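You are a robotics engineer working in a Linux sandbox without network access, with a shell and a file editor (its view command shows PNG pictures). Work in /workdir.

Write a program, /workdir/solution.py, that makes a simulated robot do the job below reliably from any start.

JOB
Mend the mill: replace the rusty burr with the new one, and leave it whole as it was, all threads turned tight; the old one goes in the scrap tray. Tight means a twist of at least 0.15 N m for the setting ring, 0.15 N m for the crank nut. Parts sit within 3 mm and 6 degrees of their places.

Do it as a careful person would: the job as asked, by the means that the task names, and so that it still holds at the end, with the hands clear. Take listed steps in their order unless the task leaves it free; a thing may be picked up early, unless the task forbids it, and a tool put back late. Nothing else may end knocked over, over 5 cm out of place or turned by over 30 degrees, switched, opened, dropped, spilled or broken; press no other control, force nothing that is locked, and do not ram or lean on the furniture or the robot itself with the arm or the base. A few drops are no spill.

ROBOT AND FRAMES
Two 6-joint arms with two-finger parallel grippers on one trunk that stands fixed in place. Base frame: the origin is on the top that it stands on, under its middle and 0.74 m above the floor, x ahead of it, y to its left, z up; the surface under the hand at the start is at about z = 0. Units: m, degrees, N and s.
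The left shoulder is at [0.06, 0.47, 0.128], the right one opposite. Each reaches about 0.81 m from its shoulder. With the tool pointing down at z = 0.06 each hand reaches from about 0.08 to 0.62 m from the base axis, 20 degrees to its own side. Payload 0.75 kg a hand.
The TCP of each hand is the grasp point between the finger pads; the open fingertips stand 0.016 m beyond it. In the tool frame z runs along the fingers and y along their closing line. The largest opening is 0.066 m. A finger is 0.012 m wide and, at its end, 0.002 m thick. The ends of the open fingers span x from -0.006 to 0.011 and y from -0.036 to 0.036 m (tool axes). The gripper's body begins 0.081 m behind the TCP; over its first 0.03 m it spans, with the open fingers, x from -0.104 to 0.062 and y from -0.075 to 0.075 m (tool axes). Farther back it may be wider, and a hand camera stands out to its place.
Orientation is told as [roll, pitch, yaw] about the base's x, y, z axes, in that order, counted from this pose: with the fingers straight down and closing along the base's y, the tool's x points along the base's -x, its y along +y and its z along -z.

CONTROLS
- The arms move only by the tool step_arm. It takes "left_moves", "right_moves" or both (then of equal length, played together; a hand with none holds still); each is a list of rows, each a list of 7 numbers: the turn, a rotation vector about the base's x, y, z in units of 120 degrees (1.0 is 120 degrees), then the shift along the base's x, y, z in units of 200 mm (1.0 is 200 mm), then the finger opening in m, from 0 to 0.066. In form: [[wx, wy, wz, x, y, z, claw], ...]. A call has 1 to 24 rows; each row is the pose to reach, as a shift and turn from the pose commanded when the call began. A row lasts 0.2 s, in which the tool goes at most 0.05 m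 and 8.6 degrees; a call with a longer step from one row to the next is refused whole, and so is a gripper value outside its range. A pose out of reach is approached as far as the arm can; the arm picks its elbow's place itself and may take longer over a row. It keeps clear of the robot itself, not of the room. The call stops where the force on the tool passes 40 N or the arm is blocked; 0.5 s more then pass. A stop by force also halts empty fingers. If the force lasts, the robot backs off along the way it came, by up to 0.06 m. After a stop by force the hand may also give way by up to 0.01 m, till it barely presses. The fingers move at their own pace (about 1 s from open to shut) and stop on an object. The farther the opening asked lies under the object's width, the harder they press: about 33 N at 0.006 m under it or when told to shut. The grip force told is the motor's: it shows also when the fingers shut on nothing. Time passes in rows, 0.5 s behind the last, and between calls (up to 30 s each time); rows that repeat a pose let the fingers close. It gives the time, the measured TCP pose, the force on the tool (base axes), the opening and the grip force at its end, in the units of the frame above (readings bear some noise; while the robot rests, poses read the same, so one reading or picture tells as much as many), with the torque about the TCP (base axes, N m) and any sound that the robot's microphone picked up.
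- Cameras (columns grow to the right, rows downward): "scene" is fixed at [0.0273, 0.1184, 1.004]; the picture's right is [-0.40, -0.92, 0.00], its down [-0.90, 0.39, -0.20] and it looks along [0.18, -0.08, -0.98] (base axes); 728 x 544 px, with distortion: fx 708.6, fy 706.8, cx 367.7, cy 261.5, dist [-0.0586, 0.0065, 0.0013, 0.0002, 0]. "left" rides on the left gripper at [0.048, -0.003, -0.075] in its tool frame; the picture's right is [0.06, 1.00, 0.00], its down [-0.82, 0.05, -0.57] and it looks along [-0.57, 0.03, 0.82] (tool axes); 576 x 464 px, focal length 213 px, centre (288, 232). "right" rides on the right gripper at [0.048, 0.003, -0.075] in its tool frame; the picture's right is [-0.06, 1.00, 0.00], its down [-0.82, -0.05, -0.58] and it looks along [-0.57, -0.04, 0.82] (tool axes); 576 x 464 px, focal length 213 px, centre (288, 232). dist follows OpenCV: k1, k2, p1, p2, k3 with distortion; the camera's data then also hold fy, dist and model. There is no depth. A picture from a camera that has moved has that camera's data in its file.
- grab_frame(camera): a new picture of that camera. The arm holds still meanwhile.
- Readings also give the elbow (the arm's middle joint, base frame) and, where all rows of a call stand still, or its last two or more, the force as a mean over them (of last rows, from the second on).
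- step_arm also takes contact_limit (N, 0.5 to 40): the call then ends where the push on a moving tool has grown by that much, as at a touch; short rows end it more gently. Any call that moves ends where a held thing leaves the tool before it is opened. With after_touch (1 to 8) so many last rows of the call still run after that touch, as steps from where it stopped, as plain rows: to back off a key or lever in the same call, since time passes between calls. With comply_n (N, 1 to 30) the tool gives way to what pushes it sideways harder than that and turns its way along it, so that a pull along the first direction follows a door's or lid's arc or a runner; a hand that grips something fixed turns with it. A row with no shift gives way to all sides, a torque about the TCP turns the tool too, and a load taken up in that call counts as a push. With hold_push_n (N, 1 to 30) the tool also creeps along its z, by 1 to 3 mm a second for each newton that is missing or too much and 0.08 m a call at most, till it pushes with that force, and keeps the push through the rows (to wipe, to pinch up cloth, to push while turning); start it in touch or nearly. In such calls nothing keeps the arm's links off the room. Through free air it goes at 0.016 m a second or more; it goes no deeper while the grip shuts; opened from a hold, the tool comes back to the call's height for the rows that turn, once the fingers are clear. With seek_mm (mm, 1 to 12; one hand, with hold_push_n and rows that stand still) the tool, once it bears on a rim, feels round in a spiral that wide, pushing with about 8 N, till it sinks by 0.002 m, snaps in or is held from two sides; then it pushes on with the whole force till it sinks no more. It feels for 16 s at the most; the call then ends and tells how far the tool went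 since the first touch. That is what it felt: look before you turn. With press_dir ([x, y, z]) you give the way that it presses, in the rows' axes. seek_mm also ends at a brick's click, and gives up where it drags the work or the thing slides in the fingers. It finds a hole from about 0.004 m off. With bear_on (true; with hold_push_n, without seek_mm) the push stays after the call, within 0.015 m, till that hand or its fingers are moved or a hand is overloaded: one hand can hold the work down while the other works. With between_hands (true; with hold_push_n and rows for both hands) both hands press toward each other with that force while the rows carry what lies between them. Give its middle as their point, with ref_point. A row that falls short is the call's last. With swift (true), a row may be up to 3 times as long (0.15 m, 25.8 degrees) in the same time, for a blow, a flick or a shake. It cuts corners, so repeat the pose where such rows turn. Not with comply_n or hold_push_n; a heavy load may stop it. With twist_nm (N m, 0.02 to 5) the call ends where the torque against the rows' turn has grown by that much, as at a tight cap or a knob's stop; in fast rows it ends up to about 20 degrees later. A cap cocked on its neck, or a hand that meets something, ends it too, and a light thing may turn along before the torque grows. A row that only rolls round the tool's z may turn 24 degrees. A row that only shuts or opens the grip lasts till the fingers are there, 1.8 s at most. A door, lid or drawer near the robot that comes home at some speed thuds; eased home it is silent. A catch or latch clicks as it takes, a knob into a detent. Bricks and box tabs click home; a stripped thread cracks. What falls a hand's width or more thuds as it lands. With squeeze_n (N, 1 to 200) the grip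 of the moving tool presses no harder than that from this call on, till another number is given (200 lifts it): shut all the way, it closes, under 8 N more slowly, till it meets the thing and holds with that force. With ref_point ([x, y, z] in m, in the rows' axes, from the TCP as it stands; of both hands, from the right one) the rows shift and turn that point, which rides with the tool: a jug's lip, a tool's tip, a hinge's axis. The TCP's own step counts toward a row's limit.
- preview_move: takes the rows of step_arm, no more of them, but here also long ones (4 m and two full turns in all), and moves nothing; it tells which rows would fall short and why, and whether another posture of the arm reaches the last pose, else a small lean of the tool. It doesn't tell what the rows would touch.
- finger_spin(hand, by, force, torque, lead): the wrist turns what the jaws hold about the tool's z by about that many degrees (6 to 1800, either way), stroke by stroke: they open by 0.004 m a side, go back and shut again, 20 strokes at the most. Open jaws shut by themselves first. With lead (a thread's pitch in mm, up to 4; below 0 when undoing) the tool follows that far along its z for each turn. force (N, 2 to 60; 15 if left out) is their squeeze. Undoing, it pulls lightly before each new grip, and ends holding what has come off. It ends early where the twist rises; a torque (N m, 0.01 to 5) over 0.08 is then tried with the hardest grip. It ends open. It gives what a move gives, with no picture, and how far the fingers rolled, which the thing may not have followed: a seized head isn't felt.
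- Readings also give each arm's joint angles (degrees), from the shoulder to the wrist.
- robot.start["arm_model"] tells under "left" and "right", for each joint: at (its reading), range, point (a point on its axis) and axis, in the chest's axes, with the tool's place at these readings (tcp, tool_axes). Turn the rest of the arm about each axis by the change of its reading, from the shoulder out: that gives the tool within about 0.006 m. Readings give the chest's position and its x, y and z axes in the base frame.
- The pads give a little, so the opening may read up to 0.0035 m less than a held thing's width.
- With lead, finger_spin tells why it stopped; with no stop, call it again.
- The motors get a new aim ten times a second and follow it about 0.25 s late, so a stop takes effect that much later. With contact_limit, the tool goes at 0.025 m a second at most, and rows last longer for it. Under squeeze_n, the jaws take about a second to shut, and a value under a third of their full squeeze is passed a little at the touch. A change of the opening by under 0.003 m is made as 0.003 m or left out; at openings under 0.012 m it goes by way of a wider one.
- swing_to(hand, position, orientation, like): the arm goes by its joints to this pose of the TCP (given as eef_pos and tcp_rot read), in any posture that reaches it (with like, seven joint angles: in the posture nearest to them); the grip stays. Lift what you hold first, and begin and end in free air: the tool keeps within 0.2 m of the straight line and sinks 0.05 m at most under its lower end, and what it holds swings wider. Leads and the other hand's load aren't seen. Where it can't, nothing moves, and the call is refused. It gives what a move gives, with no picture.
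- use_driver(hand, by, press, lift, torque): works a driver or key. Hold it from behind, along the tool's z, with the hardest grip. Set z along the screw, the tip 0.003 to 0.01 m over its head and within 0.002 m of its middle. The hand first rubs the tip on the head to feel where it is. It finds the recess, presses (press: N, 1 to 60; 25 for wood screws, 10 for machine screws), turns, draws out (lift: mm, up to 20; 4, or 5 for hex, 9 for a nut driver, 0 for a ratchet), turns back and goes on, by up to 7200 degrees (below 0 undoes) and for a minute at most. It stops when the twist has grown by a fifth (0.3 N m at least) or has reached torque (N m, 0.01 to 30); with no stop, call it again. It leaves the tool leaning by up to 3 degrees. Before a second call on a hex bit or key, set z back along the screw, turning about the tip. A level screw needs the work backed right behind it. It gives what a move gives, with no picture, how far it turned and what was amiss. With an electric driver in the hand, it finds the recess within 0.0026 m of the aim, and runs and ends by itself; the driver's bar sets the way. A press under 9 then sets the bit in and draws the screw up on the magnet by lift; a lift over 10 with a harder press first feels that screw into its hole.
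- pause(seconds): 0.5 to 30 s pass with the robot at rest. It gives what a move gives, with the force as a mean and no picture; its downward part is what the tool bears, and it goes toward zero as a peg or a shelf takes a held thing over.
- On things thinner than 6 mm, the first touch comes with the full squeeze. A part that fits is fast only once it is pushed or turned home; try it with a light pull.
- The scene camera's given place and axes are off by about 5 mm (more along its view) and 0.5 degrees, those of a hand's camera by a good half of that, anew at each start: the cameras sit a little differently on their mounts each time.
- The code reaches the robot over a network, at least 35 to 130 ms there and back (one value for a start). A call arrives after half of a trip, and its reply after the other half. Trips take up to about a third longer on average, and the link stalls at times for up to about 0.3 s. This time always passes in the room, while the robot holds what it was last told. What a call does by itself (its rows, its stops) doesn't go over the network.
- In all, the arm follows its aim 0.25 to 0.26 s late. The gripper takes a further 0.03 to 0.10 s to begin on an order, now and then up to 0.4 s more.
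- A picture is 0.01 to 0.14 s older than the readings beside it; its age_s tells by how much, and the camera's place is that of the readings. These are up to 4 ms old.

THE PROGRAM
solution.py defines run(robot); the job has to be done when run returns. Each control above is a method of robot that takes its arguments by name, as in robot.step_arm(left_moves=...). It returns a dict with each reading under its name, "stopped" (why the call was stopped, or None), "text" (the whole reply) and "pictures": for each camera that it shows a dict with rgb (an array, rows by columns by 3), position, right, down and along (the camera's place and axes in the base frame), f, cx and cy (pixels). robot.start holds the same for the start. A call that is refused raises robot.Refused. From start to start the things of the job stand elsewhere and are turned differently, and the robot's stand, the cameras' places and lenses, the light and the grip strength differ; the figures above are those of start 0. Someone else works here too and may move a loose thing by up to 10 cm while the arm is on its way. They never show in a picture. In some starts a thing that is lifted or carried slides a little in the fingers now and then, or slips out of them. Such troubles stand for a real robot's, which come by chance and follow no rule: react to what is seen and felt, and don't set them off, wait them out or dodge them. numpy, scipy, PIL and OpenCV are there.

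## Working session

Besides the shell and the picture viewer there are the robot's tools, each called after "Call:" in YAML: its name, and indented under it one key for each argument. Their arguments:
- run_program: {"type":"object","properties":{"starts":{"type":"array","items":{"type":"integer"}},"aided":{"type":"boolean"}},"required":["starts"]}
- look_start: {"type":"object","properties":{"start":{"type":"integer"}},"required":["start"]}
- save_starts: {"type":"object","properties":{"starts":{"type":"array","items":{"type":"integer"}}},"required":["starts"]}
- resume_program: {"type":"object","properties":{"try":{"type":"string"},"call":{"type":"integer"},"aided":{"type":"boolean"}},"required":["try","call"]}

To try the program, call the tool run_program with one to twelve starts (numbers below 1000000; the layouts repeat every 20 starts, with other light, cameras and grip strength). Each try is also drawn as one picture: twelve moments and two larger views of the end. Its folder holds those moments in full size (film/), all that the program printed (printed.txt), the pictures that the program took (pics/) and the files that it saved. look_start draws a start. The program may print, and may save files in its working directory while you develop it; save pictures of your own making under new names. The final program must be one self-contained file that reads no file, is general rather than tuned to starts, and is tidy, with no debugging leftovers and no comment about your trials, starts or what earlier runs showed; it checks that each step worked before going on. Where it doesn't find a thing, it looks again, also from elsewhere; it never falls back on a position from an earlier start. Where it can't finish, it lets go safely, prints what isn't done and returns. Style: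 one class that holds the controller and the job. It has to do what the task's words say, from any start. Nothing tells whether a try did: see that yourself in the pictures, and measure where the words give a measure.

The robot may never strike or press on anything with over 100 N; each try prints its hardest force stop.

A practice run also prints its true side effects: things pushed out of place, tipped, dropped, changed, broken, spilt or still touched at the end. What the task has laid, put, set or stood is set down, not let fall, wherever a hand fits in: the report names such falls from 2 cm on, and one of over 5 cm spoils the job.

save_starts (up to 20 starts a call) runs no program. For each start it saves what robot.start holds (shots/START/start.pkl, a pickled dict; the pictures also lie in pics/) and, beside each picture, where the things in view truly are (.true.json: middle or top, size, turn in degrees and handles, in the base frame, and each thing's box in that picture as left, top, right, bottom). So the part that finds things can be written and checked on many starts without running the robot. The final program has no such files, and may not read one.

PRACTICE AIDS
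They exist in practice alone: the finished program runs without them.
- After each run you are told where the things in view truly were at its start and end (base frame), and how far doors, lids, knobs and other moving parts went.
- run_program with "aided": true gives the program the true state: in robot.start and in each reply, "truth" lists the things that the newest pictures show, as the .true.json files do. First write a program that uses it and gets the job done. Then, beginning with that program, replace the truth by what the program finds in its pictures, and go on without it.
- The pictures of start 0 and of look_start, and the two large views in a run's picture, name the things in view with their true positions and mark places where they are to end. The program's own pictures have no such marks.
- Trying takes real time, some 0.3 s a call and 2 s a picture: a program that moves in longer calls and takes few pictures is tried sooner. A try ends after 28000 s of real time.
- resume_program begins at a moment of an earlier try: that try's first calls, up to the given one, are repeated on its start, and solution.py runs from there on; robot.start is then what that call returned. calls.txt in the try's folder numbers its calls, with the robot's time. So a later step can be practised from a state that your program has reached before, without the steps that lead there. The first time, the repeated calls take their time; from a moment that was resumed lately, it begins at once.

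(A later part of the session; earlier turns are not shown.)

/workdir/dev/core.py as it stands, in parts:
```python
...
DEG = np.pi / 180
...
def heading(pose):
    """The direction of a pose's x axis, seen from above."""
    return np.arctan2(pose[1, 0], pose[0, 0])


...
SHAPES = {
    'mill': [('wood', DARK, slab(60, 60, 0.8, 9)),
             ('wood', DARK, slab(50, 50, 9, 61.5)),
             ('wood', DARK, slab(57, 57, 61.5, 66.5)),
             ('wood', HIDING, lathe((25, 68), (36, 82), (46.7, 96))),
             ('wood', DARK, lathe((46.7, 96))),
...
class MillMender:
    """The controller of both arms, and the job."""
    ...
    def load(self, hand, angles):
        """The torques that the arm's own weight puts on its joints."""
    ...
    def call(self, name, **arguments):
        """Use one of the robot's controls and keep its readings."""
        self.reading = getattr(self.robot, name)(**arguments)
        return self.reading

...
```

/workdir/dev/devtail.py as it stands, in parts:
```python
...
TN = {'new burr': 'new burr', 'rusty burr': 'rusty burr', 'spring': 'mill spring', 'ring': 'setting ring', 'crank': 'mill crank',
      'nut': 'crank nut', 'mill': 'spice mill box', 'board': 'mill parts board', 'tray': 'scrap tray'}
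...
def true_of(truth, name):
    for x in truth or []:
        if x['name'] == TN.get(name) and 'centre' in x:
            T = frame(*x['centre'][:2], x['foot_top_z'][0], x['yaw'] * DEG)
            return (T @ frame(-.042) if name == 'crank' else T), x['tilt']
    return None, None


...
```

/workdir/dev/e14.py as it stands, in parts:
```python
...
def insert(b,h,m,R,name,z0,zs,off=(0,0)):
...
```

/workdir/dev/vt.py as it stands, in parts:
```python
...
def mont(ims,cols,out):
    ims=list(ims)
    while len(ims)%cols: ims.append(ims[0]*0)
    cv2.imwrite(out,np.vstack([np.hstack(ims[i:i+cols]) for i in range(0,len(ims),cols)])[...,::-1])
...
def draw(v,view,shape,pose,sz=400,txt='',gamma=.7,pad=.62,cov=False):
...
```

View /workdir/v/a.png

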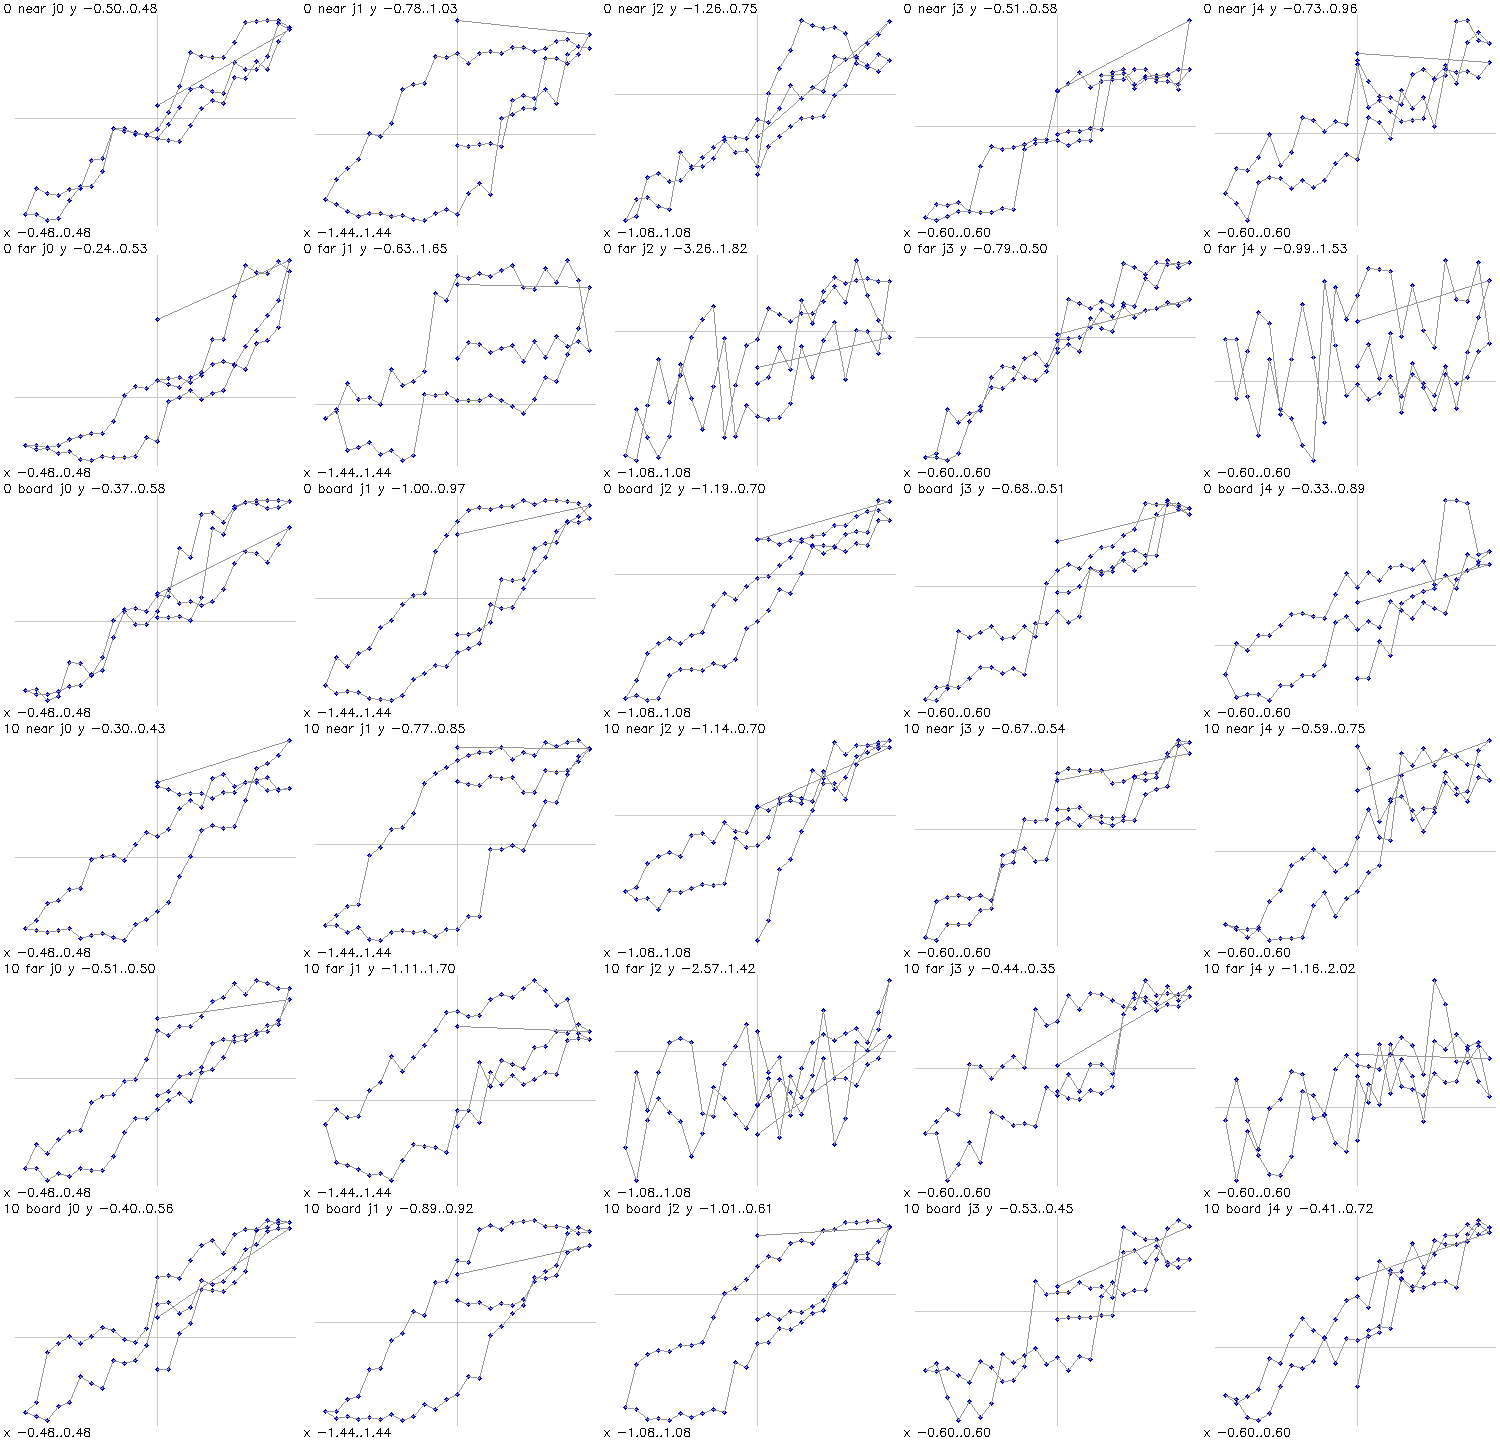

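```bash
cd /workdir && cat > dev/sh.py <<'EOF'
"""sh.py run [cols size] call[:tag] ... : draw noted fits"""
import sys; sys.path.insert(0,'/workdir/dev')
from vt import *
exec(open('/workdir/dev/core.py').read())
exec(open('/workdir/dev/devtail.py').read())
v=MillMender.__new__(MillMender)
def notes(run): return pickle.load(open(f'/workdir/runs/{run}/notes.pkl','rb'))
_P={}
def full(run,view):
    if run not in _P: _P[run]=sorted([f for f in glob.glob(f'/workdir/runs/{run}/pics/*.png') if not f.split('/')[-1].startswith('000_')],key=lambda f:int(f.split('/')[-1].split('_')[0]))
    f=[x for x in _P[run] if int(x.split('/')[-1].split('_')[0])==view['call']]
    f=f[0] if f else _P[run][view['pic']-1]
    return {**view,'image':cv2.imread(f)[...,::-1].astype(np.float32),'fields':{}}
def nameof(tag): return next((n for n in TN if tag.endswith(n)),None)
if __name__=='__main__':
    ims=[]; cols,sz,pad=int(sys.argv[1]),int(sys.argv[2]),float(sys.argv[3])
    for a in sys.argv[4:]:
        if '_start' in a: run=a; N=notes(run); continue
        c,_,tag=a.partition(':')
        for n in [n for n in N if (c=='*' or n['view']['call']==int(c)) and tag in n['tag']][:(99 if c=='*' else 1)]:
            ims.append(draw(v,full(run,n['view']),SHAPES[nameof(n['tag'])],n['pose'],sz,f"{run} {n['view']['call']} {n['tag']} {n['q']:.2f}",cov=True,pad=pad))
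    mont(ims,cols,'/workdir/v/a.png')
EOF
ls runs/021_start10/pics | head -8; python3 dev/sh.py 3 520 .7 021_start10 187 157:held 162:held 174:crank 168 162:there; python3 - <<'EOF'
import sys; sys.path.insert(0,'/workdir/dev')
from sh import *
for s in (0,3,7,10):
    N=[n for n in notes(f'021_start{s}') if n['tag']=='mill' and n['view']['call']>25]
    y=[(heading(true_of(n['view']['truth'],'nut')[0])-heading(true_of(n['view']['truth'],'mill')[0]))/DEG for n in N if true_of(n['view']['truth'],'nut')[0] is not None]
    print(s,np.round(np.diff(y)%360))
EOF
for s in 3 7; do grep undo runs/021_start$s/log.txt | awk '{print $NF, $0}' | sed 's/undo tool-mill//' | cut -c1-110 | sed -n '29,46p'; done
```

```text
000_left.json
000_left.png
000_right.json
000_right.png
000_scene.json
000_scene.png
003_scene.json
003_scene.png
0 [   0.0  318.0  319.0  319.0  320.0  319.0  319.0  319.0  323.0    4.0  320.0  319.0  319.0  319.0]
3 [   0.0  317.0  317.0  318.0  316.0  316.0  318.0  317.0  317.0  318.0  320.0  319.0  318.0  318.0]
7 [   0.0  320.0  319.0  320.0  319.0  318.0  319.0  319.0  319.0  320.0  320.0  320.0  321.0  320.0]
10 [   0.0  315.0  316.0  316.0  315.0  316.0  315.0  315.0  162.0    0.0    0.0]
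1906.9  122  171.2  [ -0.5   0.7 173.4] roll 160 F [-1.4, -3.6, -1.1] Tz -0.03 w 0.0231 g 22.4 turned 1906.9
1970.9  138  190.6  [ -1.5   0.4 173.8] roll -94 F [-1.6, -2.3, 0.5] Tz -0.01 w 0.0229 g 22.3 turned 1970.9
2034.9  139  192.2  [ -1.3  -0.1 173.8] roll -30 F [-0.8, -1.0, -0.2] Tz -0.06 w 0.0229 g 21.9 turned 2034.9
2098.9  140  193.8  [ -0.8  -0.4 174.0] roll 34 F [-1.9, -5.3, -0.4] Tz -0.01 w 0.0229 g 22.3 turned 2098.9
2162.9  141  195.4  [ -0.5   0.1 174.3] roll 98 F [0.2, 0.1, -0.3] Tz -0.07 w 0.0229 g 22.2 turned 2162.9
2225.1  142  197.1  [ -0.4   0.3 174.4] roll 160 F [-0.3, -1.3, 0.5] Tz -0.02 w 0.0229 g 22.2 turned 2225.1
2289.1  152  210.0  [ -1.4  -0.2 171.7] roll -94 F [0.3, 0.9, 0.3] Tz -0.02 w 0.0229 g 22.8 turned 2289.1
2353.1  153  211.6  [ -1.1  -0.2 172.7] roll -30 F [0.0, 0.4, -0.5] Tz -0.01 w 0.0229 g 22.2 turned 2353.1
2417.1  154  213.2  [ -0.8  -0.1 174.0] roll 34 F [1.6, 3.3, 1.3] Tz 0.0 w 0.0229 g 22.9 turned 2417.1
2481.1  155  214.9  [ -0.6   0.3 174.1] roll 98 F [0.0, 1.0, 0.8] Tz -0.01 w 0.0229 g 22.8 turned 2481.1
2543.3  156  216.6  [ -0.4   0.3 173.9] roll 160 F [0.0, 2.4, 0.1] Tz -0.03 w 0.0229 g 22.5 turned 2543.3
2607.3  169  233.0  [ -1.4   1.1 174.8] roll -94 F [0.4, 1.0, -0.3] Tz 0.0 w 0.0229 g 22.6 turned 2607.3
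2671.3  170  234.7  [ -1.4   0.0 174.8] roll -30 F [-0.4, -0.6, 1.9] Tz 0.01 w 0.0229 g 22.1 turned 2671.3
2735.3  171  236.3  [ -0.5  -0.8 174.7] roll 34 F [0.3, 3.1, 1.9] Tz -0.04 w 0.0229 g 22.2 turned 2735.3
2799.3  172  237.9  [   0.4    0.3  174.5] roll 98 F [2.1, 4.8, 2.7] Tz 0.0 w 0.0229 g 21.8 turned 2799.3
2861.4  173  239.6  [   0.0    0.7  174.6] roll 160 F [0.2, 1.7, -0.2] Tz 0.0 w 0.0229 g 22.3 turned 2861.4
2925.4  183  253.5  [ -0.7  -0.5 176.7] roll -94 F [-1.1, -2.6, 0.1] Tz -0.03 w 0.0229 g 22.3 turned 2925.4
2989.4  184  255.1  [ -0.2   0.3 176.1] roll -30 F [-0.3, -0.5, -0.4] Tz 0.0 w 0.0229 g 22.4 turned 2989.4
1858.5  125  170.3  [ -1.9   0.9 173.1] roll 93 F [-0.6, 0.4, 0.2] Tz -0.04 w 0.0231 g 22.7 turned 1858.5
1922.5  126  171.9  [ -1.5   0.2 173.4] roll 157 F [-1.1, -0.4, 1.4] Tz -0.02 w 0.0231 g 22.7 turned 1922.5
1986.5  136  184.7  [   0.4    0.6  174.0] roll -99 F [0.3, 0.2, 0.7] Tz -0.06 w 0.0229 g 22.8 turned 1986.5
2050.5  137  186.3  [ -0.4   0.9 174.0] roll -35 F [-0.3, -3.1, -0.4] Tz -0.04 w 0.0229 g 22.9 turned 2050.5
2114.5  138  187.9  [ -0.8   1.1 174.1] roll 29 F [-0.5, 0.1, 0.5] Tz 0.01 w 0.0229 g 23.2 turned 2114.5
2178.5  139  189.6  [ -1.0   0.7 174.5] roll 93 F [0.7, 0.2, -0.5] Tz -0.02 w 0.0229 g 22.9 turned 2178.5
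2242.5  140  191.2  [ -0.7   0.6 174.5] roll 157 F [-0.5, 1.0, -0.7] Tz 0.0 w 0.0229 g 22.9 turned 2242.5
2306.5  151  205.0  [   0.3    0.1  173.7] roll -99 F [0.8, 1.1, -0.5] Tz -0.06 w 0.0231 g 22.4 turned 2306.5
2370.5  152  206.6  [   0.3    0.4  174.0] roll -35 F [-1.2, -0.6, -0.9] Tz -0.02 w 0.0231 g 21.7 turned 2370.
2434.5  153  208.2  [   0.0    0.4  174.3] roll 29 F [-0.9, -0.8, 0.2] Tz -0.05 w 0.0231 g 22.8 turned 2434.5
2498.5  154  209.8  [   0.1    0.3  174.4] roll 93 F [0.6, 0.5, -0.2] Tz -0.02 w 0.0231 g 22.4 turned 2498.5
2562.5  155  211.5  [   0.3    0.2  174.5] roll 157 F [-0.3, -3.4, -0.1] Tz 0.0 w 0.0231 g 22.3 turned 2562.5
2626.5  165  224.2  [ -0.6   0.5 174.7] roll -99 F [0.4, 1.3, -0.3] Tz 0.01 w 0.0229 g 22.9 turned 2626.5
2690.5  166  225.9  [ -0.5   0.5 175.1] roll -35 F [-0.3, 0.6, 0.0] Tz -0.01 w 0.0229 g 22.7 turned 2690.5
2754.5  167  227.5  [   0.3    0.6  175.0] roll 29 F [-1.2, -1.9, -0.6] Tz -0.03 w 0.0229 g 23.0 turned 2754.5
2818.5  168  229.1  [ -0.2   0.6 175.1] roll 93 F [-0.7, -1.0, -0.1] Tz -0.01 w 0.0229 g 23.4 turned 2818.5
2882.5  169  230.8  [   0.3    0.6  175.6] roll 157 F [-1.6, -2.8, -0.6] Tz 0.01 w 0.0229 g 23.2 turned 2882.5
2946.5  179  243.6  [   0.0    0.7  175.3] roll -99 F [0.0, 2.0, 0.1] Tz -0.02 w 0.0231 g 22.5 turned 2946.5
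```

View /workdir/v/a.png

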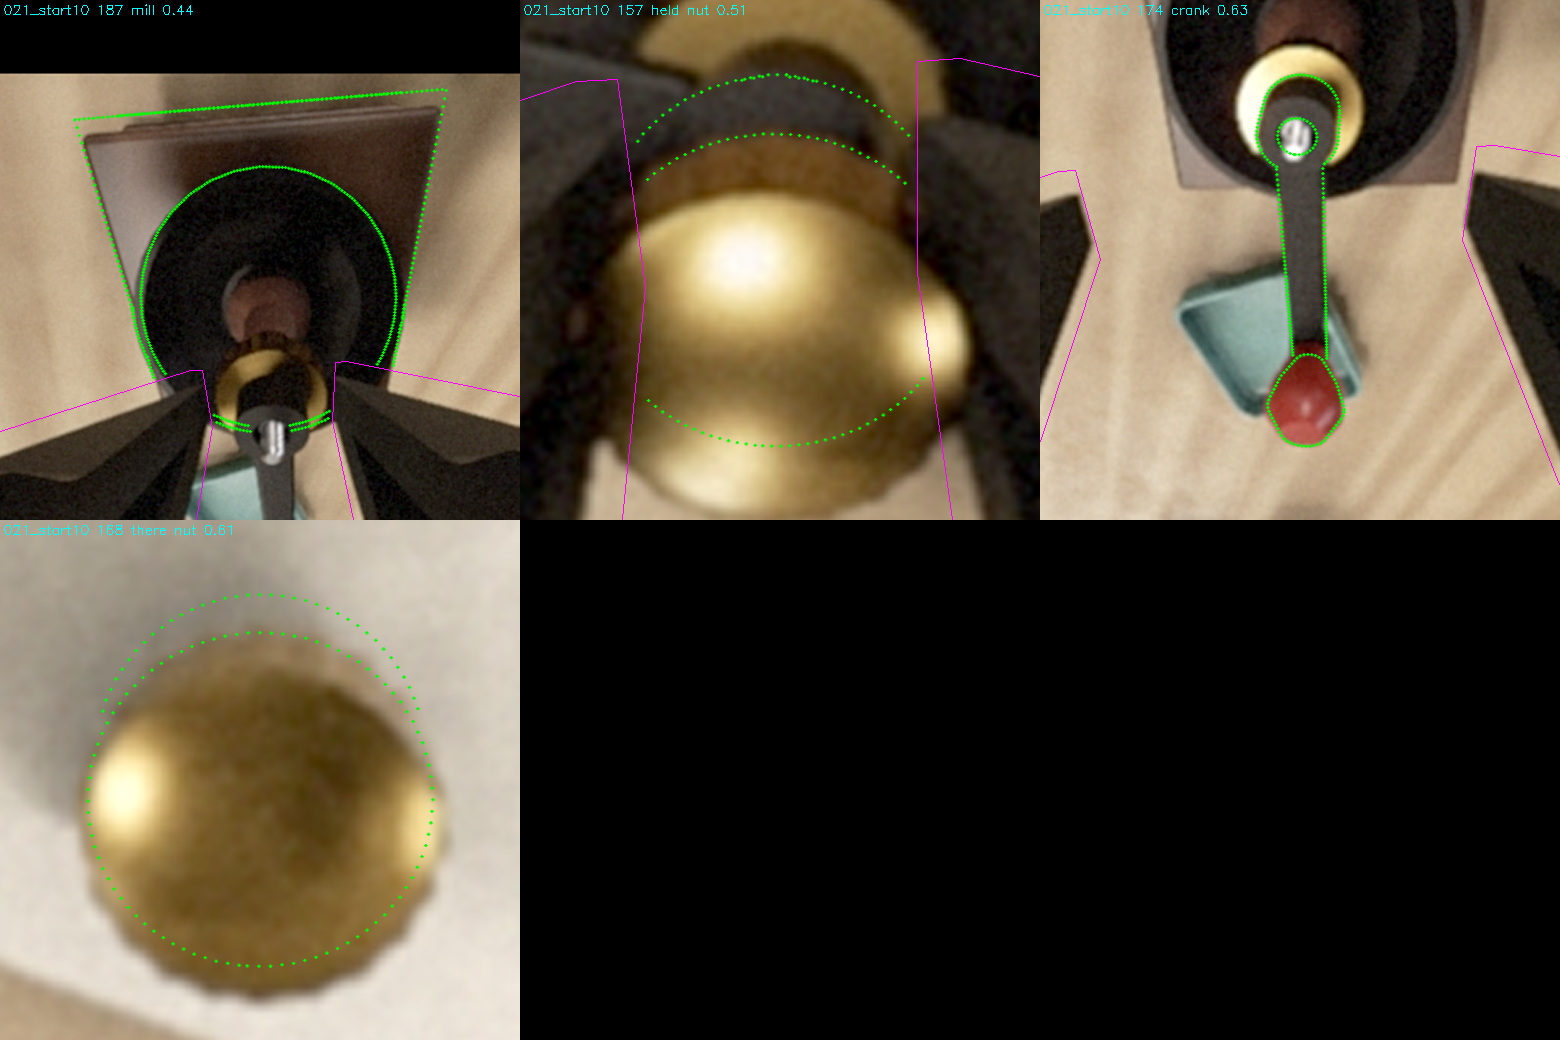

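```bash
cd /workdir; ls; ls src dev; wc -l src/*; cat src/p1_head.py src/p2_arm.py
```

```text
__pycache__
dev
pics
runs
shots
solution.py
src
start0
v
dev:
a10.py
a11.py
a12.py
a6.py
a7.py
a8.py
a9.py
base.py
core.py
devtail.py
e1.py
e10.py
e11.py
e12.py
e13.py
e14.py
e15.py
e16.py
e17.py
e18.py
e2.py
e3.py
e4.py
e5.py
e6.py
e7.py
e8.py
e9.py
fit.pkl
fit.py
fit2.pkl
fit2.py
kin.py
lg.sh
mk.sh
mlog.py
mont.py
plot.py
q.py
r1.py
sh.py
t1.py
t2.py
vt.py
z.py

src:
p1_head.py
p2_arm.py
p3_vision.py
p4_find.py
p5_job.py
  135 src/p1_head.py
  248 src/p2_arm.py
  152 src/p3_vision.py
  160 src/p4_find.py
  483 src/p5_job.py
 1178 total
"""Mend the spice mill: swap its rusty burr for the new one and build it up again.

The right hand takes the mill apart, parks the parts on the board and puts them back; the left hand
lifts the rusty burr into the scrap tray. Things are found by fitting the outlines of simple solids
to the edges in the pictures. Every view of the mill also refines a calibration of the arm that
looks, since the motors' readings alone are off by more than the parts' play.

Poses are 4 x 4 matrices in the base frame; lengths are in metres and angles in radians, except in
the tables of shapes, which are in millimetres. A thing's frame lies in the middle of its foot.
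"""
import cv2
import numpy as np
from scipy.spatial.transform import Rotation

MM = 1e-3
DEG = np.pi / 180


def frame(x=0.0, y=0.0, z=0.0, yaw=0.0):
    """An upright pose."""
    return twist([x, y, z, 0.0, 0.0, yaw])


def twist(six):
    """The pose that has a shift and a rotation vector."""
    pose = np.eye(4)
    pose[:3, :3] = cv2.Rodrigues(np.array(six[3:], float))[0]
    pose[:3, 3] = six[:3]
    return pose


def gap(start, end):
    """The shift and rotation vector from one pose to another, in the first one's axes."""
    between = np.linalg.solve(start, end)
    return np.r_[between[:3, 3], Rotation.from_matrix(between[:3, :3]).as_rotvec()]


def apply(pose, points):
    """Points of a frame, told in the frame that its pose is given in."""
    return points @ pose[:3, :3].T + pose[:3, 3]


def wrap(angle):
    """The same direction within half a turn of zero."""
    return (angle + np.pi) % (2 * np.pi) - np.pi


def heading(pose):
    """The direction of a pose's x axis, seen from above."""
    return np.arctan2(pose[1, 0], pose[0, 0])


def lathe(*profile, x=0.0):
    """The corners of a round solid from its (radius, height) pairs."""
    turn = np.exp(2j * np.pi * np.arange(40) / 40)
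    return np.concatenate([np.c_[x + r * turn.real, r * turn.imag, np.full(40, z)] for r, z in profile]) * MM


def slab(half_x, half_y, low, high, corner=0.0, x=0.0):
    """The corners of a block, rounded at its upright edges if asked."""
    rim = lathe((corner, low), (corner, high))[::1 if corner else 40]
    return np.concatenate([rim + np.array([x + i * (half_x - corner), j * (half_y - corner), 0]) * MM
                           for i in (-1, 1) for j in (-1, 1)])


# A shape is a list of convex pieces from the bottom up: (colour, how it looks against what lies
# around it, corners). Pieces of one colour show no edge against each other.
DARK, LIGHT, ANY, HIDING = 1, -1, 0, None
BURR = [('flutes', ANY, lathe((17.3, 0), (17.3, 1.5), (10, 20))),
        ('flutes', ANY, lathe((9.7, 20), (9.7, 42))),
        ('top', ANY, lathe((9.7, 42))),
        ('bore', DARK, lathe((5.5, 42)))]
SHAPES = {
    'mill': [('wood', DARK, slab(60, 60, 0.8, 9)),
             ('wood', DARK, slab(50, 50, 9, 61.5)),
             ('wood', DARK, slab(57, 57, 61.5, 66.5)),
             ('wood', HIDING, lathe((25, 68), (36, 82), (46.7, 96))),
             ('wood', DARK, lathe((46.7, 96))),
             ('bowl', DARK, lathe((43.7, 96))),
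             ('shaft', HIDING, lathe((5, 90), (5, 148), (3, 160)))],
    'rusty burr': BURR,
    'new burr': BURR,
    'spring': [('coil', ANY, lathe((7.9, 0), (7.9, 15.5))),
               ('bore', ANY, lathe((6, 15.5)))],
    'ring': [('side', ANY, lathe((15, 0), (15, 10))),
             ('top', ANY, lathe((14.8, 10))),
             ('bore', ANY, lathe((5.2, 10)))],
    'crank': [('iron', DARK, lathe((9.5, 0), (9.5, 12))),
              ('iron', DARK, slab(44, 5.5, 7, 12, x=44)),
              ('bore', ANY, lathe((4.6, 12))),
              ('knob', ANY, lathe((5, 13), (9.5, 22), (12, 31), (7, 40), x=82))],
    'nut': [('brass', ANY, lathe((8, 0), (8, 11))),
            ('brass', ANY, lathe((12, 11), (12, 20))),
            ('dome', ANY, lathe((11.8, 20), (8, 22), (1, 23)))],
    'board': [('white', LIGHT, slab(110, 90, 8, 8, corner=12))],
    'tray': [('teal', ANY, slab(55, 45, 24, 24, corner=12))],
}
FINGER = np.array([(11, 0, 16), (11, 3, 16), (-6, 0, 16), (-6, 3, 16),
                   (22, 0, -70), (22, 60, -70), (-22, 0, -70), (-22, 60, -70)]) * MM

# For each part: its foot's height in the mill, the grasp point's height over its foot, its width
# there, and the squeeze in N that it is carried with.
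SEAT = {'rusty burr': 0.070, 'new burr': 0.070, 'spring': 0.112, 'ring': 0.127, 'crank': 0.137, 'nut': 0.149}
GRASP = {'rusty burr': 0.044, 'new burr': 0.044, 'spring': 0.019, 'ring': 0.016, 'crank': 0.018, 'nut': 0.020}
WIDTH = {'rusty burr': 0.0187, 'new burr': 0.0187, 'spring': 0.0153, 'ring': 0.029, 'crank': 0.0188, 'nut': 0.0228}
SQUEEZE = {'rusty burr': 25, 'new burr': 25, 'spring': 12, 'ring': 25, 'crank': 25, 'nut': 25}
PITCH = {'ring': 1.5 * MM, 'nut': 0.8 * MM}
# Upright posts (x, y, radius, top) that stand for a thing when the hand needs room.
POSTS = {'rusty burr': [(0, 0, 17.5, 10), (0, 0, 10, 42)], 'new burr': [(0, 0, 17.5, 10), (0, 0, 10, 42)],
         'spring': [(0, 0, 8, 16)], 'ring': [(0, 0, 15, 10)], 'nut': [(0, 0, 12, 23)],
         'crank': [(0, 0, 10, 12), (21, 0, 7, 12), (42, 0, 7, 12), (62, 0, 7, 12), (82, 0, 12, 40)],
         'mill': [(0, 0, 84, 67), (0, 0, 47, 96), (0, 0, 5, 160)],
         'board': [(0, 43, 4, 17), (0, -43, 4, 17)], 'tray': []}
SHAFT_TOP = 0.160
KNOB = np.array([0.082, 0.0, 0.030])
BOARD_TOP = 0.008
TRAY_FLOOR = 0.004

SIDE = {'left': -1, 'right': 1}
JOINTS = [0, 1, 3, 4, 5, 6]
FINGERS_DOWN = np.diag([-1.0, 1.0, -1.0, 1.0])
FINGERTIP = 0.016
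WRIST = 0.200
REACH = 0.599
OPEN = 0.066
ROLL_LIMIT = 160 * DEG
TRAVEL = 0.235
# Joint by joint: how far the command must lead per N m of the arm's weight, and against friction.
SAG = np.array([0, -0.14, -0.15, 0, -0.5, 0]) * DEG
FRICTION = np.array([0.12, 0.6, 0.42, 0.22, 0.22, 0.0]) * DEG
# The calibration holds, for each arm, 6 joint offsets, 3 compliances and the camera's mount; then
# come the mill's x, y and yaw. These are the spreads of an arm's values before any look.
ARM_SPREAD = np.r_[[1.5 * DEG] * 6, 0.05 * DEG, 0.1 * DEG, 0.3 * DEG, [3 * MM] * 3, [0.35 * DEG] * 3]
ARM_VALUES = {'left': slice(0, 15), 'right': slice(15, 30)}
MILL_VALUES = slice(30, 33)


class MillMender:
    """The controller of both arms, and the job."""

    def __init__(self, robot):
        self.robot = robot
        self.reading = robot.start
        self.model = {hand: self.arm_model(hand) for hand in SIDE}
        self.mount = {hand: np.linalg.solve(self.read_pose(hand), self.camera_pose(robot.start['pictures'][hand]))
                      for hand in SIDE}
        self.calibration = np.zeros(33)
        self.spread = np.diag(np.r_[ARM_SPREAD, ARM_SPREAD, 0.01, 0.01, 3 * DEG] ** 2)
        self.command = {hand: self.motors(hand) for hand in SIDE}
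        self.aim = dict(self.command)
        self.lead = {hand: np.array([-FRICTION, FRICTION]) for hand in SIDE}
        self.opening = {hand: OPEN for hand in SIDE}
        self.scene_shift = np.zeros(3)
        self.mounted = ['rusty burr', 'spring', 'ring', 'crank', 'nut']
        self.standing = {}
        self.held = {hand: None for hand in SIDE}
        self.crank_turn = 0.0
        self.thread_length = {}

    # ---- kinematics

    def arm_model(self, hand):
        """An arm's joints as (reading, point, axis) and its tool's pose at these readings."""
        given = self.reading['arm_model'][hand]
        chest = np.array(self.reading['chest position'])
        points, axes = np.array(given['point'])[JOINTS] + chest, np.array(given['axis'])[JOINTS]
        tool = np.eye(4)
        tool[:3, :3] = Rotation.from_matrix(np.array(given['tool_axes']).T).as_matrix()
        tool[:3, 3] = points[5] = given['tcp'] + chest
        axes[5] = tool[:3, 2] * np.sign(axes[5] @ tool[:3, 2])
        return list(zip(np.radians(given['at'])[JOINTS], points, axes / np.linalg.norm(axes, axis=1)[:, None])), tool

    def chain(self, hand, angles):
        """The tool's pose, and the joints' points and axes, at these angles."""
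        joints, tool = self.model[hand]
        pose, points, axes = np.eye(4), [], []
        for (rest, point, axis), angle in zip(joints, angles):
            points.append(apply(pose, point))
            axes.append(pose[:3, :3] @ axis)
            turn = twist(np.r_[0, 0, 0, axis * (angle - rest)])
            turn[:3, 3] = point - turn[:3, :3] @ point
            pose = pose @ turn
        return pose @ tool, np.array(points), np.array(axes)

    def solve(self, hand, goal, angles):
        """The joint angles near the given ones that put the tool at a pose."""
        for _ in range(60):
            pose, points, axes = self.chain(hand, angles)
            miss = (gap(pose, goal).reshape(2, 3) @ pose[:3, :3].T).ravel()
            if np.abs(miss).max() < 1e-6:
                return angles
            step = np.linalg.solve(np.c_[np.cross(axes, pose[:3, 3] - points), axes].T, miss)
            angles = angles + step * min(1, 0.25 / np.abs(step).max())
        raise RuntimeError(f'a pose is out of the {hand} arm\'s reach')

    def load(self, hand, angles):
        """The torques that the arm's own weight puts on its joints."""
        pose, points, axes = self.chain(hand, angles)
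        links = ((1, 7.85, points[1] + points[2]), (2, 7.36, points[2] + points[4]), (4, 8.83, points[4] + pose[:3, 3]))
        torques = np.zeros(6)
        for last, weight, ends in links:
            torques[:last + 1] += (np.cross(ends / 2 - points, (0, 0, -weight)) * axes).sum(1)[:last + 1]
        return torques

    def offsets(self, hand, angles, calibration):
        """How far the joints truly stand from the motors' readings."""
        values = calibration[ARM_VALUES[hand]]
        return values[:6] + np.array([0, values[6], values[7], 0, values[8], 0]) * self.load(hand, angles)

    def true_pose(self, hand, angles, calibration):
        """Where the tool truly is at these readings."""
        return self.chain(hand, angles + self.offsets(hand, angles, calibration))[0]

    def read_pose(self, hand):
        """The tool's pose as the motors tell it."""
        pose = frame(*self.reading[hand + '_eef_pos'])
        pose[:3, :3] = Rotation.from_euler('xyz', self.reading[hand + '_tcp_rot'], degrees=True).as_matrix()
        return pose @ FINGERS_DOWN

    def motors(self, hand):
        """The joints' readings, refined by the tool's pose, which is told more finely."""
        return self.solve(hand, self.read_pose(hand), np.radians(self.reading[hand + '_joint angles'])[JOINTS])

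    def tool(self, hand):
        """Where the tool truly is now."""
        return self.true_pose(hand, self.motors(hand), self.calibration)

    def shoulder(self, hand):
        """The point that an arm's reach counts from."""
        return self.model[hand][0][1][1]

    def bearing(self, hand, pose):
        """The direction from a shoulder to a pose, seen from above."""
        x, y, _ = pose[:3, 3] - self.shoulder(hand)
        return np.arctan2(y, x)

    def stretch(self, hand, pose):
        """How far the wrist is from the shoulder with the tool at a pose."""
        return np.linalg.norm(apply(pose, np.array([0, 0, -WRIST])) - self.shoulder(hand))

    def reachable(self, hand, pose, pivot=None):
        """A tool pose, leant about a point (the TCP unless given) just enough to be in reach."""
        bearing = self.bearing(hand, pose)
        pivot = frame(*(pose[:3, 3] if pivot is None else pivot), bearing)
        for lean in np.arange(0, 50, 0.25) * DEG:
            leant = pivot @ twist([0, 0, 0, 0, -lean, 0]) @ np.linalg.solve(pivot, pose)
            if self.stretch(hand, leant) <= REACH:
                return leant
        raise RuntimeError(f'a place is out of the {hand} arm\'s reach')

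    def motors_for(self, hand, pose):
        """The readings at which the tool truly has this pose."""
        bearing = self.bearing(hand, pose)
        roll = wrap(bearing - heading(pose @ FINGERS_DOWN))
        angles = self.solve(hand, pose, np.array([SIDE[hand] * bearing, 0.3, 1.2, 0.0, 1.5, SIDE[hand] * roll]))
        angles = angles - self.offsets(hand, angles, self.calibration)
        angles[5] = np.clip(angles[5], -170 * DEG, 170 * DEG)
        return angles

    @staticmethod
    def pointing_down(point, yaw, lean=0.0):
        """A tool pose with the fingers down, leant about their closing line if asked."""
        return frame(*point, yaw) @ twist([0, 0, 0, 0, -lean, 0]) @ FINGERS_DOWN

    # ---- motion

    def call(self, name, **arguments):
        """Use one of the robot's controls and keep its readings."""
        self.reading = getattr(self.robot, name)(**arguments)
        return self.reading

    def rows_between(self, hand, start, end, pace):
        """How many rows it takes to go from one set of joint angles to another."""
        if np.abs(end - start)[:5].max() < 1e-9:
            return max(1, int(np.ceil(abs(end[5] - start[5]) / (22 * DEG))))
        poses = [self.chain(hand, angles)[0] for angles in np.linspace(start, end, 5)]
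        parts = np.array([gap(*pair) for pair in zip(poses, poses[1:])]).reshape(4, 2, 3)
        return max(1, int(np.ceil(4 * (np.linalg.norm(parts, axis=2) / (pace, 7.8 * DEG)).max())))

    def drive(self, hand, targets, pace=0.035, rest=0, **options):
        """Run an arm's command through these joint angles, at most pace metres a row."""
        path = [self.command[hand]]
        for target in targets:
            path += list(np.linspace(path[-1], target, self.rows_between(hand, path[-1], target, pace) + 1)[1:])
        path = path[1:] + path[-1:] * rest
        for first in range(0, len(path), 24):
            start = self.chain(hand, self.command[hand])[0]
            rows, before = [], np.zeros(3)
            for angles in path[first:first + 24]:
                shift, turn = gap(start, self.chain(hand, angles)[0]).reshape(2, 3) @ start[:3, :3].T
                if np.linalg.norm(turn - before) > np.pi:
                    turn = turn * (1 - 2 * np.pi / np.linalg.norm(turn))
                rows.append([*(turn / (120 * DEG)).tolist(), *(shift / 0.2).tolist(), self.opening[hand]])
                before = turn
            reply = self.call('step_arm', **{hand + '_moves': rows}, **options)
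            self.command[hand] = angles
            if reply['stopped'] or any('out of reach' in key for key in reply):
                self.command[hand] = self.aim[hand] = self.motors(hand)
                raise RuntimeError(f'the {hand} arm stopped: {reply["stopped"] or "out of reach"}')

    def command_for(self, hand, angles, way=0.0):
        """The command under which the joints come to rest at these angles, arriving from the given way (-1 to 1)."""
        down, up = self.lead[hand]
        return angles + SAG * self.load(hand, angles) + (up + down) / 2 + way * (up - down) / 2

    def move(self, hand, *poses, **options):
        """Take the tool through true poses."""
        targets, before = [], self.motors(hand)
        for pose in poses:
            angles = self.motors_for(hand, pose)
            targets.append(self.command_for(hand, angles, np.clip((angles - before) / (0.1 * DEG), -1, 1)))
            before = self.aim[hand] = angles
        self.drive(hand, targets, **options)

    @staticmethod
    def line(start, end):
        """Poses along the straight way to the end, a centimetre apart at most."""
        six = gap(start, end)
        return [start @ twist(six * share) for share in np.linspace(0, 1, 2 + int(np.linalg.norm(six[:3]) / 0.01))[1:]]

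    def settle(self, hand, pose, tolerance=0.5 * MM):
        """Bring the tool to rest at a pose in free air, learning each joint's friction on the way."""
        goal = self.aim[hand] = self.motors_for(hand, pose)
        for _ in range(8):
            now = self.tool(hand)
            miss = pose[:3, 3] - now[:3, 3]
            if np.hypot(*miss[:2]) < tolerance and abs(miss[2]) < 2.5 * tolerance and \
                    np.abs(gap(now, pose)[3:]).max() < DEG:
                break
            before = goal - self.motors(hand)
            way = np.sign(before) * (np.abs(before) > np.array([0.03, 0.05, 0.05, 0.08, 0.08, 0.5]) * DEG)
            self.drive(hand, [self.command_for(hand, goal, way)], rest=1)
            left = np.clip(goal - self.motors(hand), -0.25 * DEG, 0.25 * DEG)
            lead = self.lead[hand] + 0.7 * left * (way == np.array([[-1], [1]])) * (FRICTION > 0)
            self.lead[hand] = np.clip(lead, np.outer([-2, 0], FRICTION), np.outer([0, 2], FRICTION))

    def roll(self, hand, angle):
        """Turn the tool about its own axis, anticlockwise seen from above."""
        relaxed = self.command_for(hand, self.aim[hand])
        turn = np.array([0, 0, 0, 0, 0, -SIDE[hand] * angle])
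        self.aim[hand] = self.aim[hand] + turn
        self.drive(hand, [relaxed, relaxed + turn][np.allclose(relaxed, self.command[hand], atol=1e-5):], rest=1)

    def fingers(self, hand, opening, **options):
        """Open or shut the fingers, with the arm at ease."""
        relaxed = self.command_for(hand, self.aim[hand])
        if not np.allclose(relaxed, self.command[hand], atol=1e-5):
            self.drive(hand, [relaxed])
        self.opening[hand] = min(opening, OPEN)
        self.drive(hand, [self.command[hand]], **options)

    def swing(self, hand, pose):
        """Swing an arm to a pose by its joints; after that its command is known exactly."""
        self.aim[hand] = self.motors_for(hand, pose)
        angles = self.command_for(hand, self.aim[hand])
        goal = self.chain(hand, angles)[0] @ FINGERS_DOWN
        reply = self.call('swing_to', hand=hand, position=goal[:3, 3].tolist(),
                          orientation=Rotation.from_matrix(goal[:3, :3]).as_euler('xyz', degrees=True).tolist(),
                          like=np.degrees(np.insert(angles, 2, 0.0)).tolist())
        self.command[hand] = self.motors(hand) if reply['stopped'] else angles

    def rise(self, hand, height):
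        """Lift the tool straight up to a height, unless it is there."""
        start = self.tool(hand)
        if start[2, 3] < height - 5 * MM:
            end = frame(z=height - start[2, 3]) @ start
            self.move(hand, *(self.reachable(hand, pose) for pose in self.line(start, end)[::-2][::-1]), pace=0.025)

    def travel(self, hand, pose):
        """Go to a pose from above, high enough to pass over the mill if the way leads near it."""
        start = self.tool(hand)
        track = np.linspace(start[:2, 3], pose[:2, 3], 12)
        near = np.linalg.norm(track - self.mill()[:2, 3], axis=1).min() < 0.16
        height = max(TRAVEL if near else 0.115, min(start[2, 3], pose[2, 3]))
        self.rise(hand, height)
        above = self.reachable(hand, frame(z=max(0.0, height - pose[2, 3])) @ pose)
        self.move(hand, above, *(self.reachable(hand, step) for step in self.line(above, pose)[::-3][::-1]))

    def park(self, hand):
        """Put an arm aside, out of the other's way and out of the scene camera's sight."""
        self.rise(hand, TRAVEL)
        self.swing(hand, self.pointing_down(self.shoulder(hand) + (0.28, 0.0, 0.13), 0.0))
```

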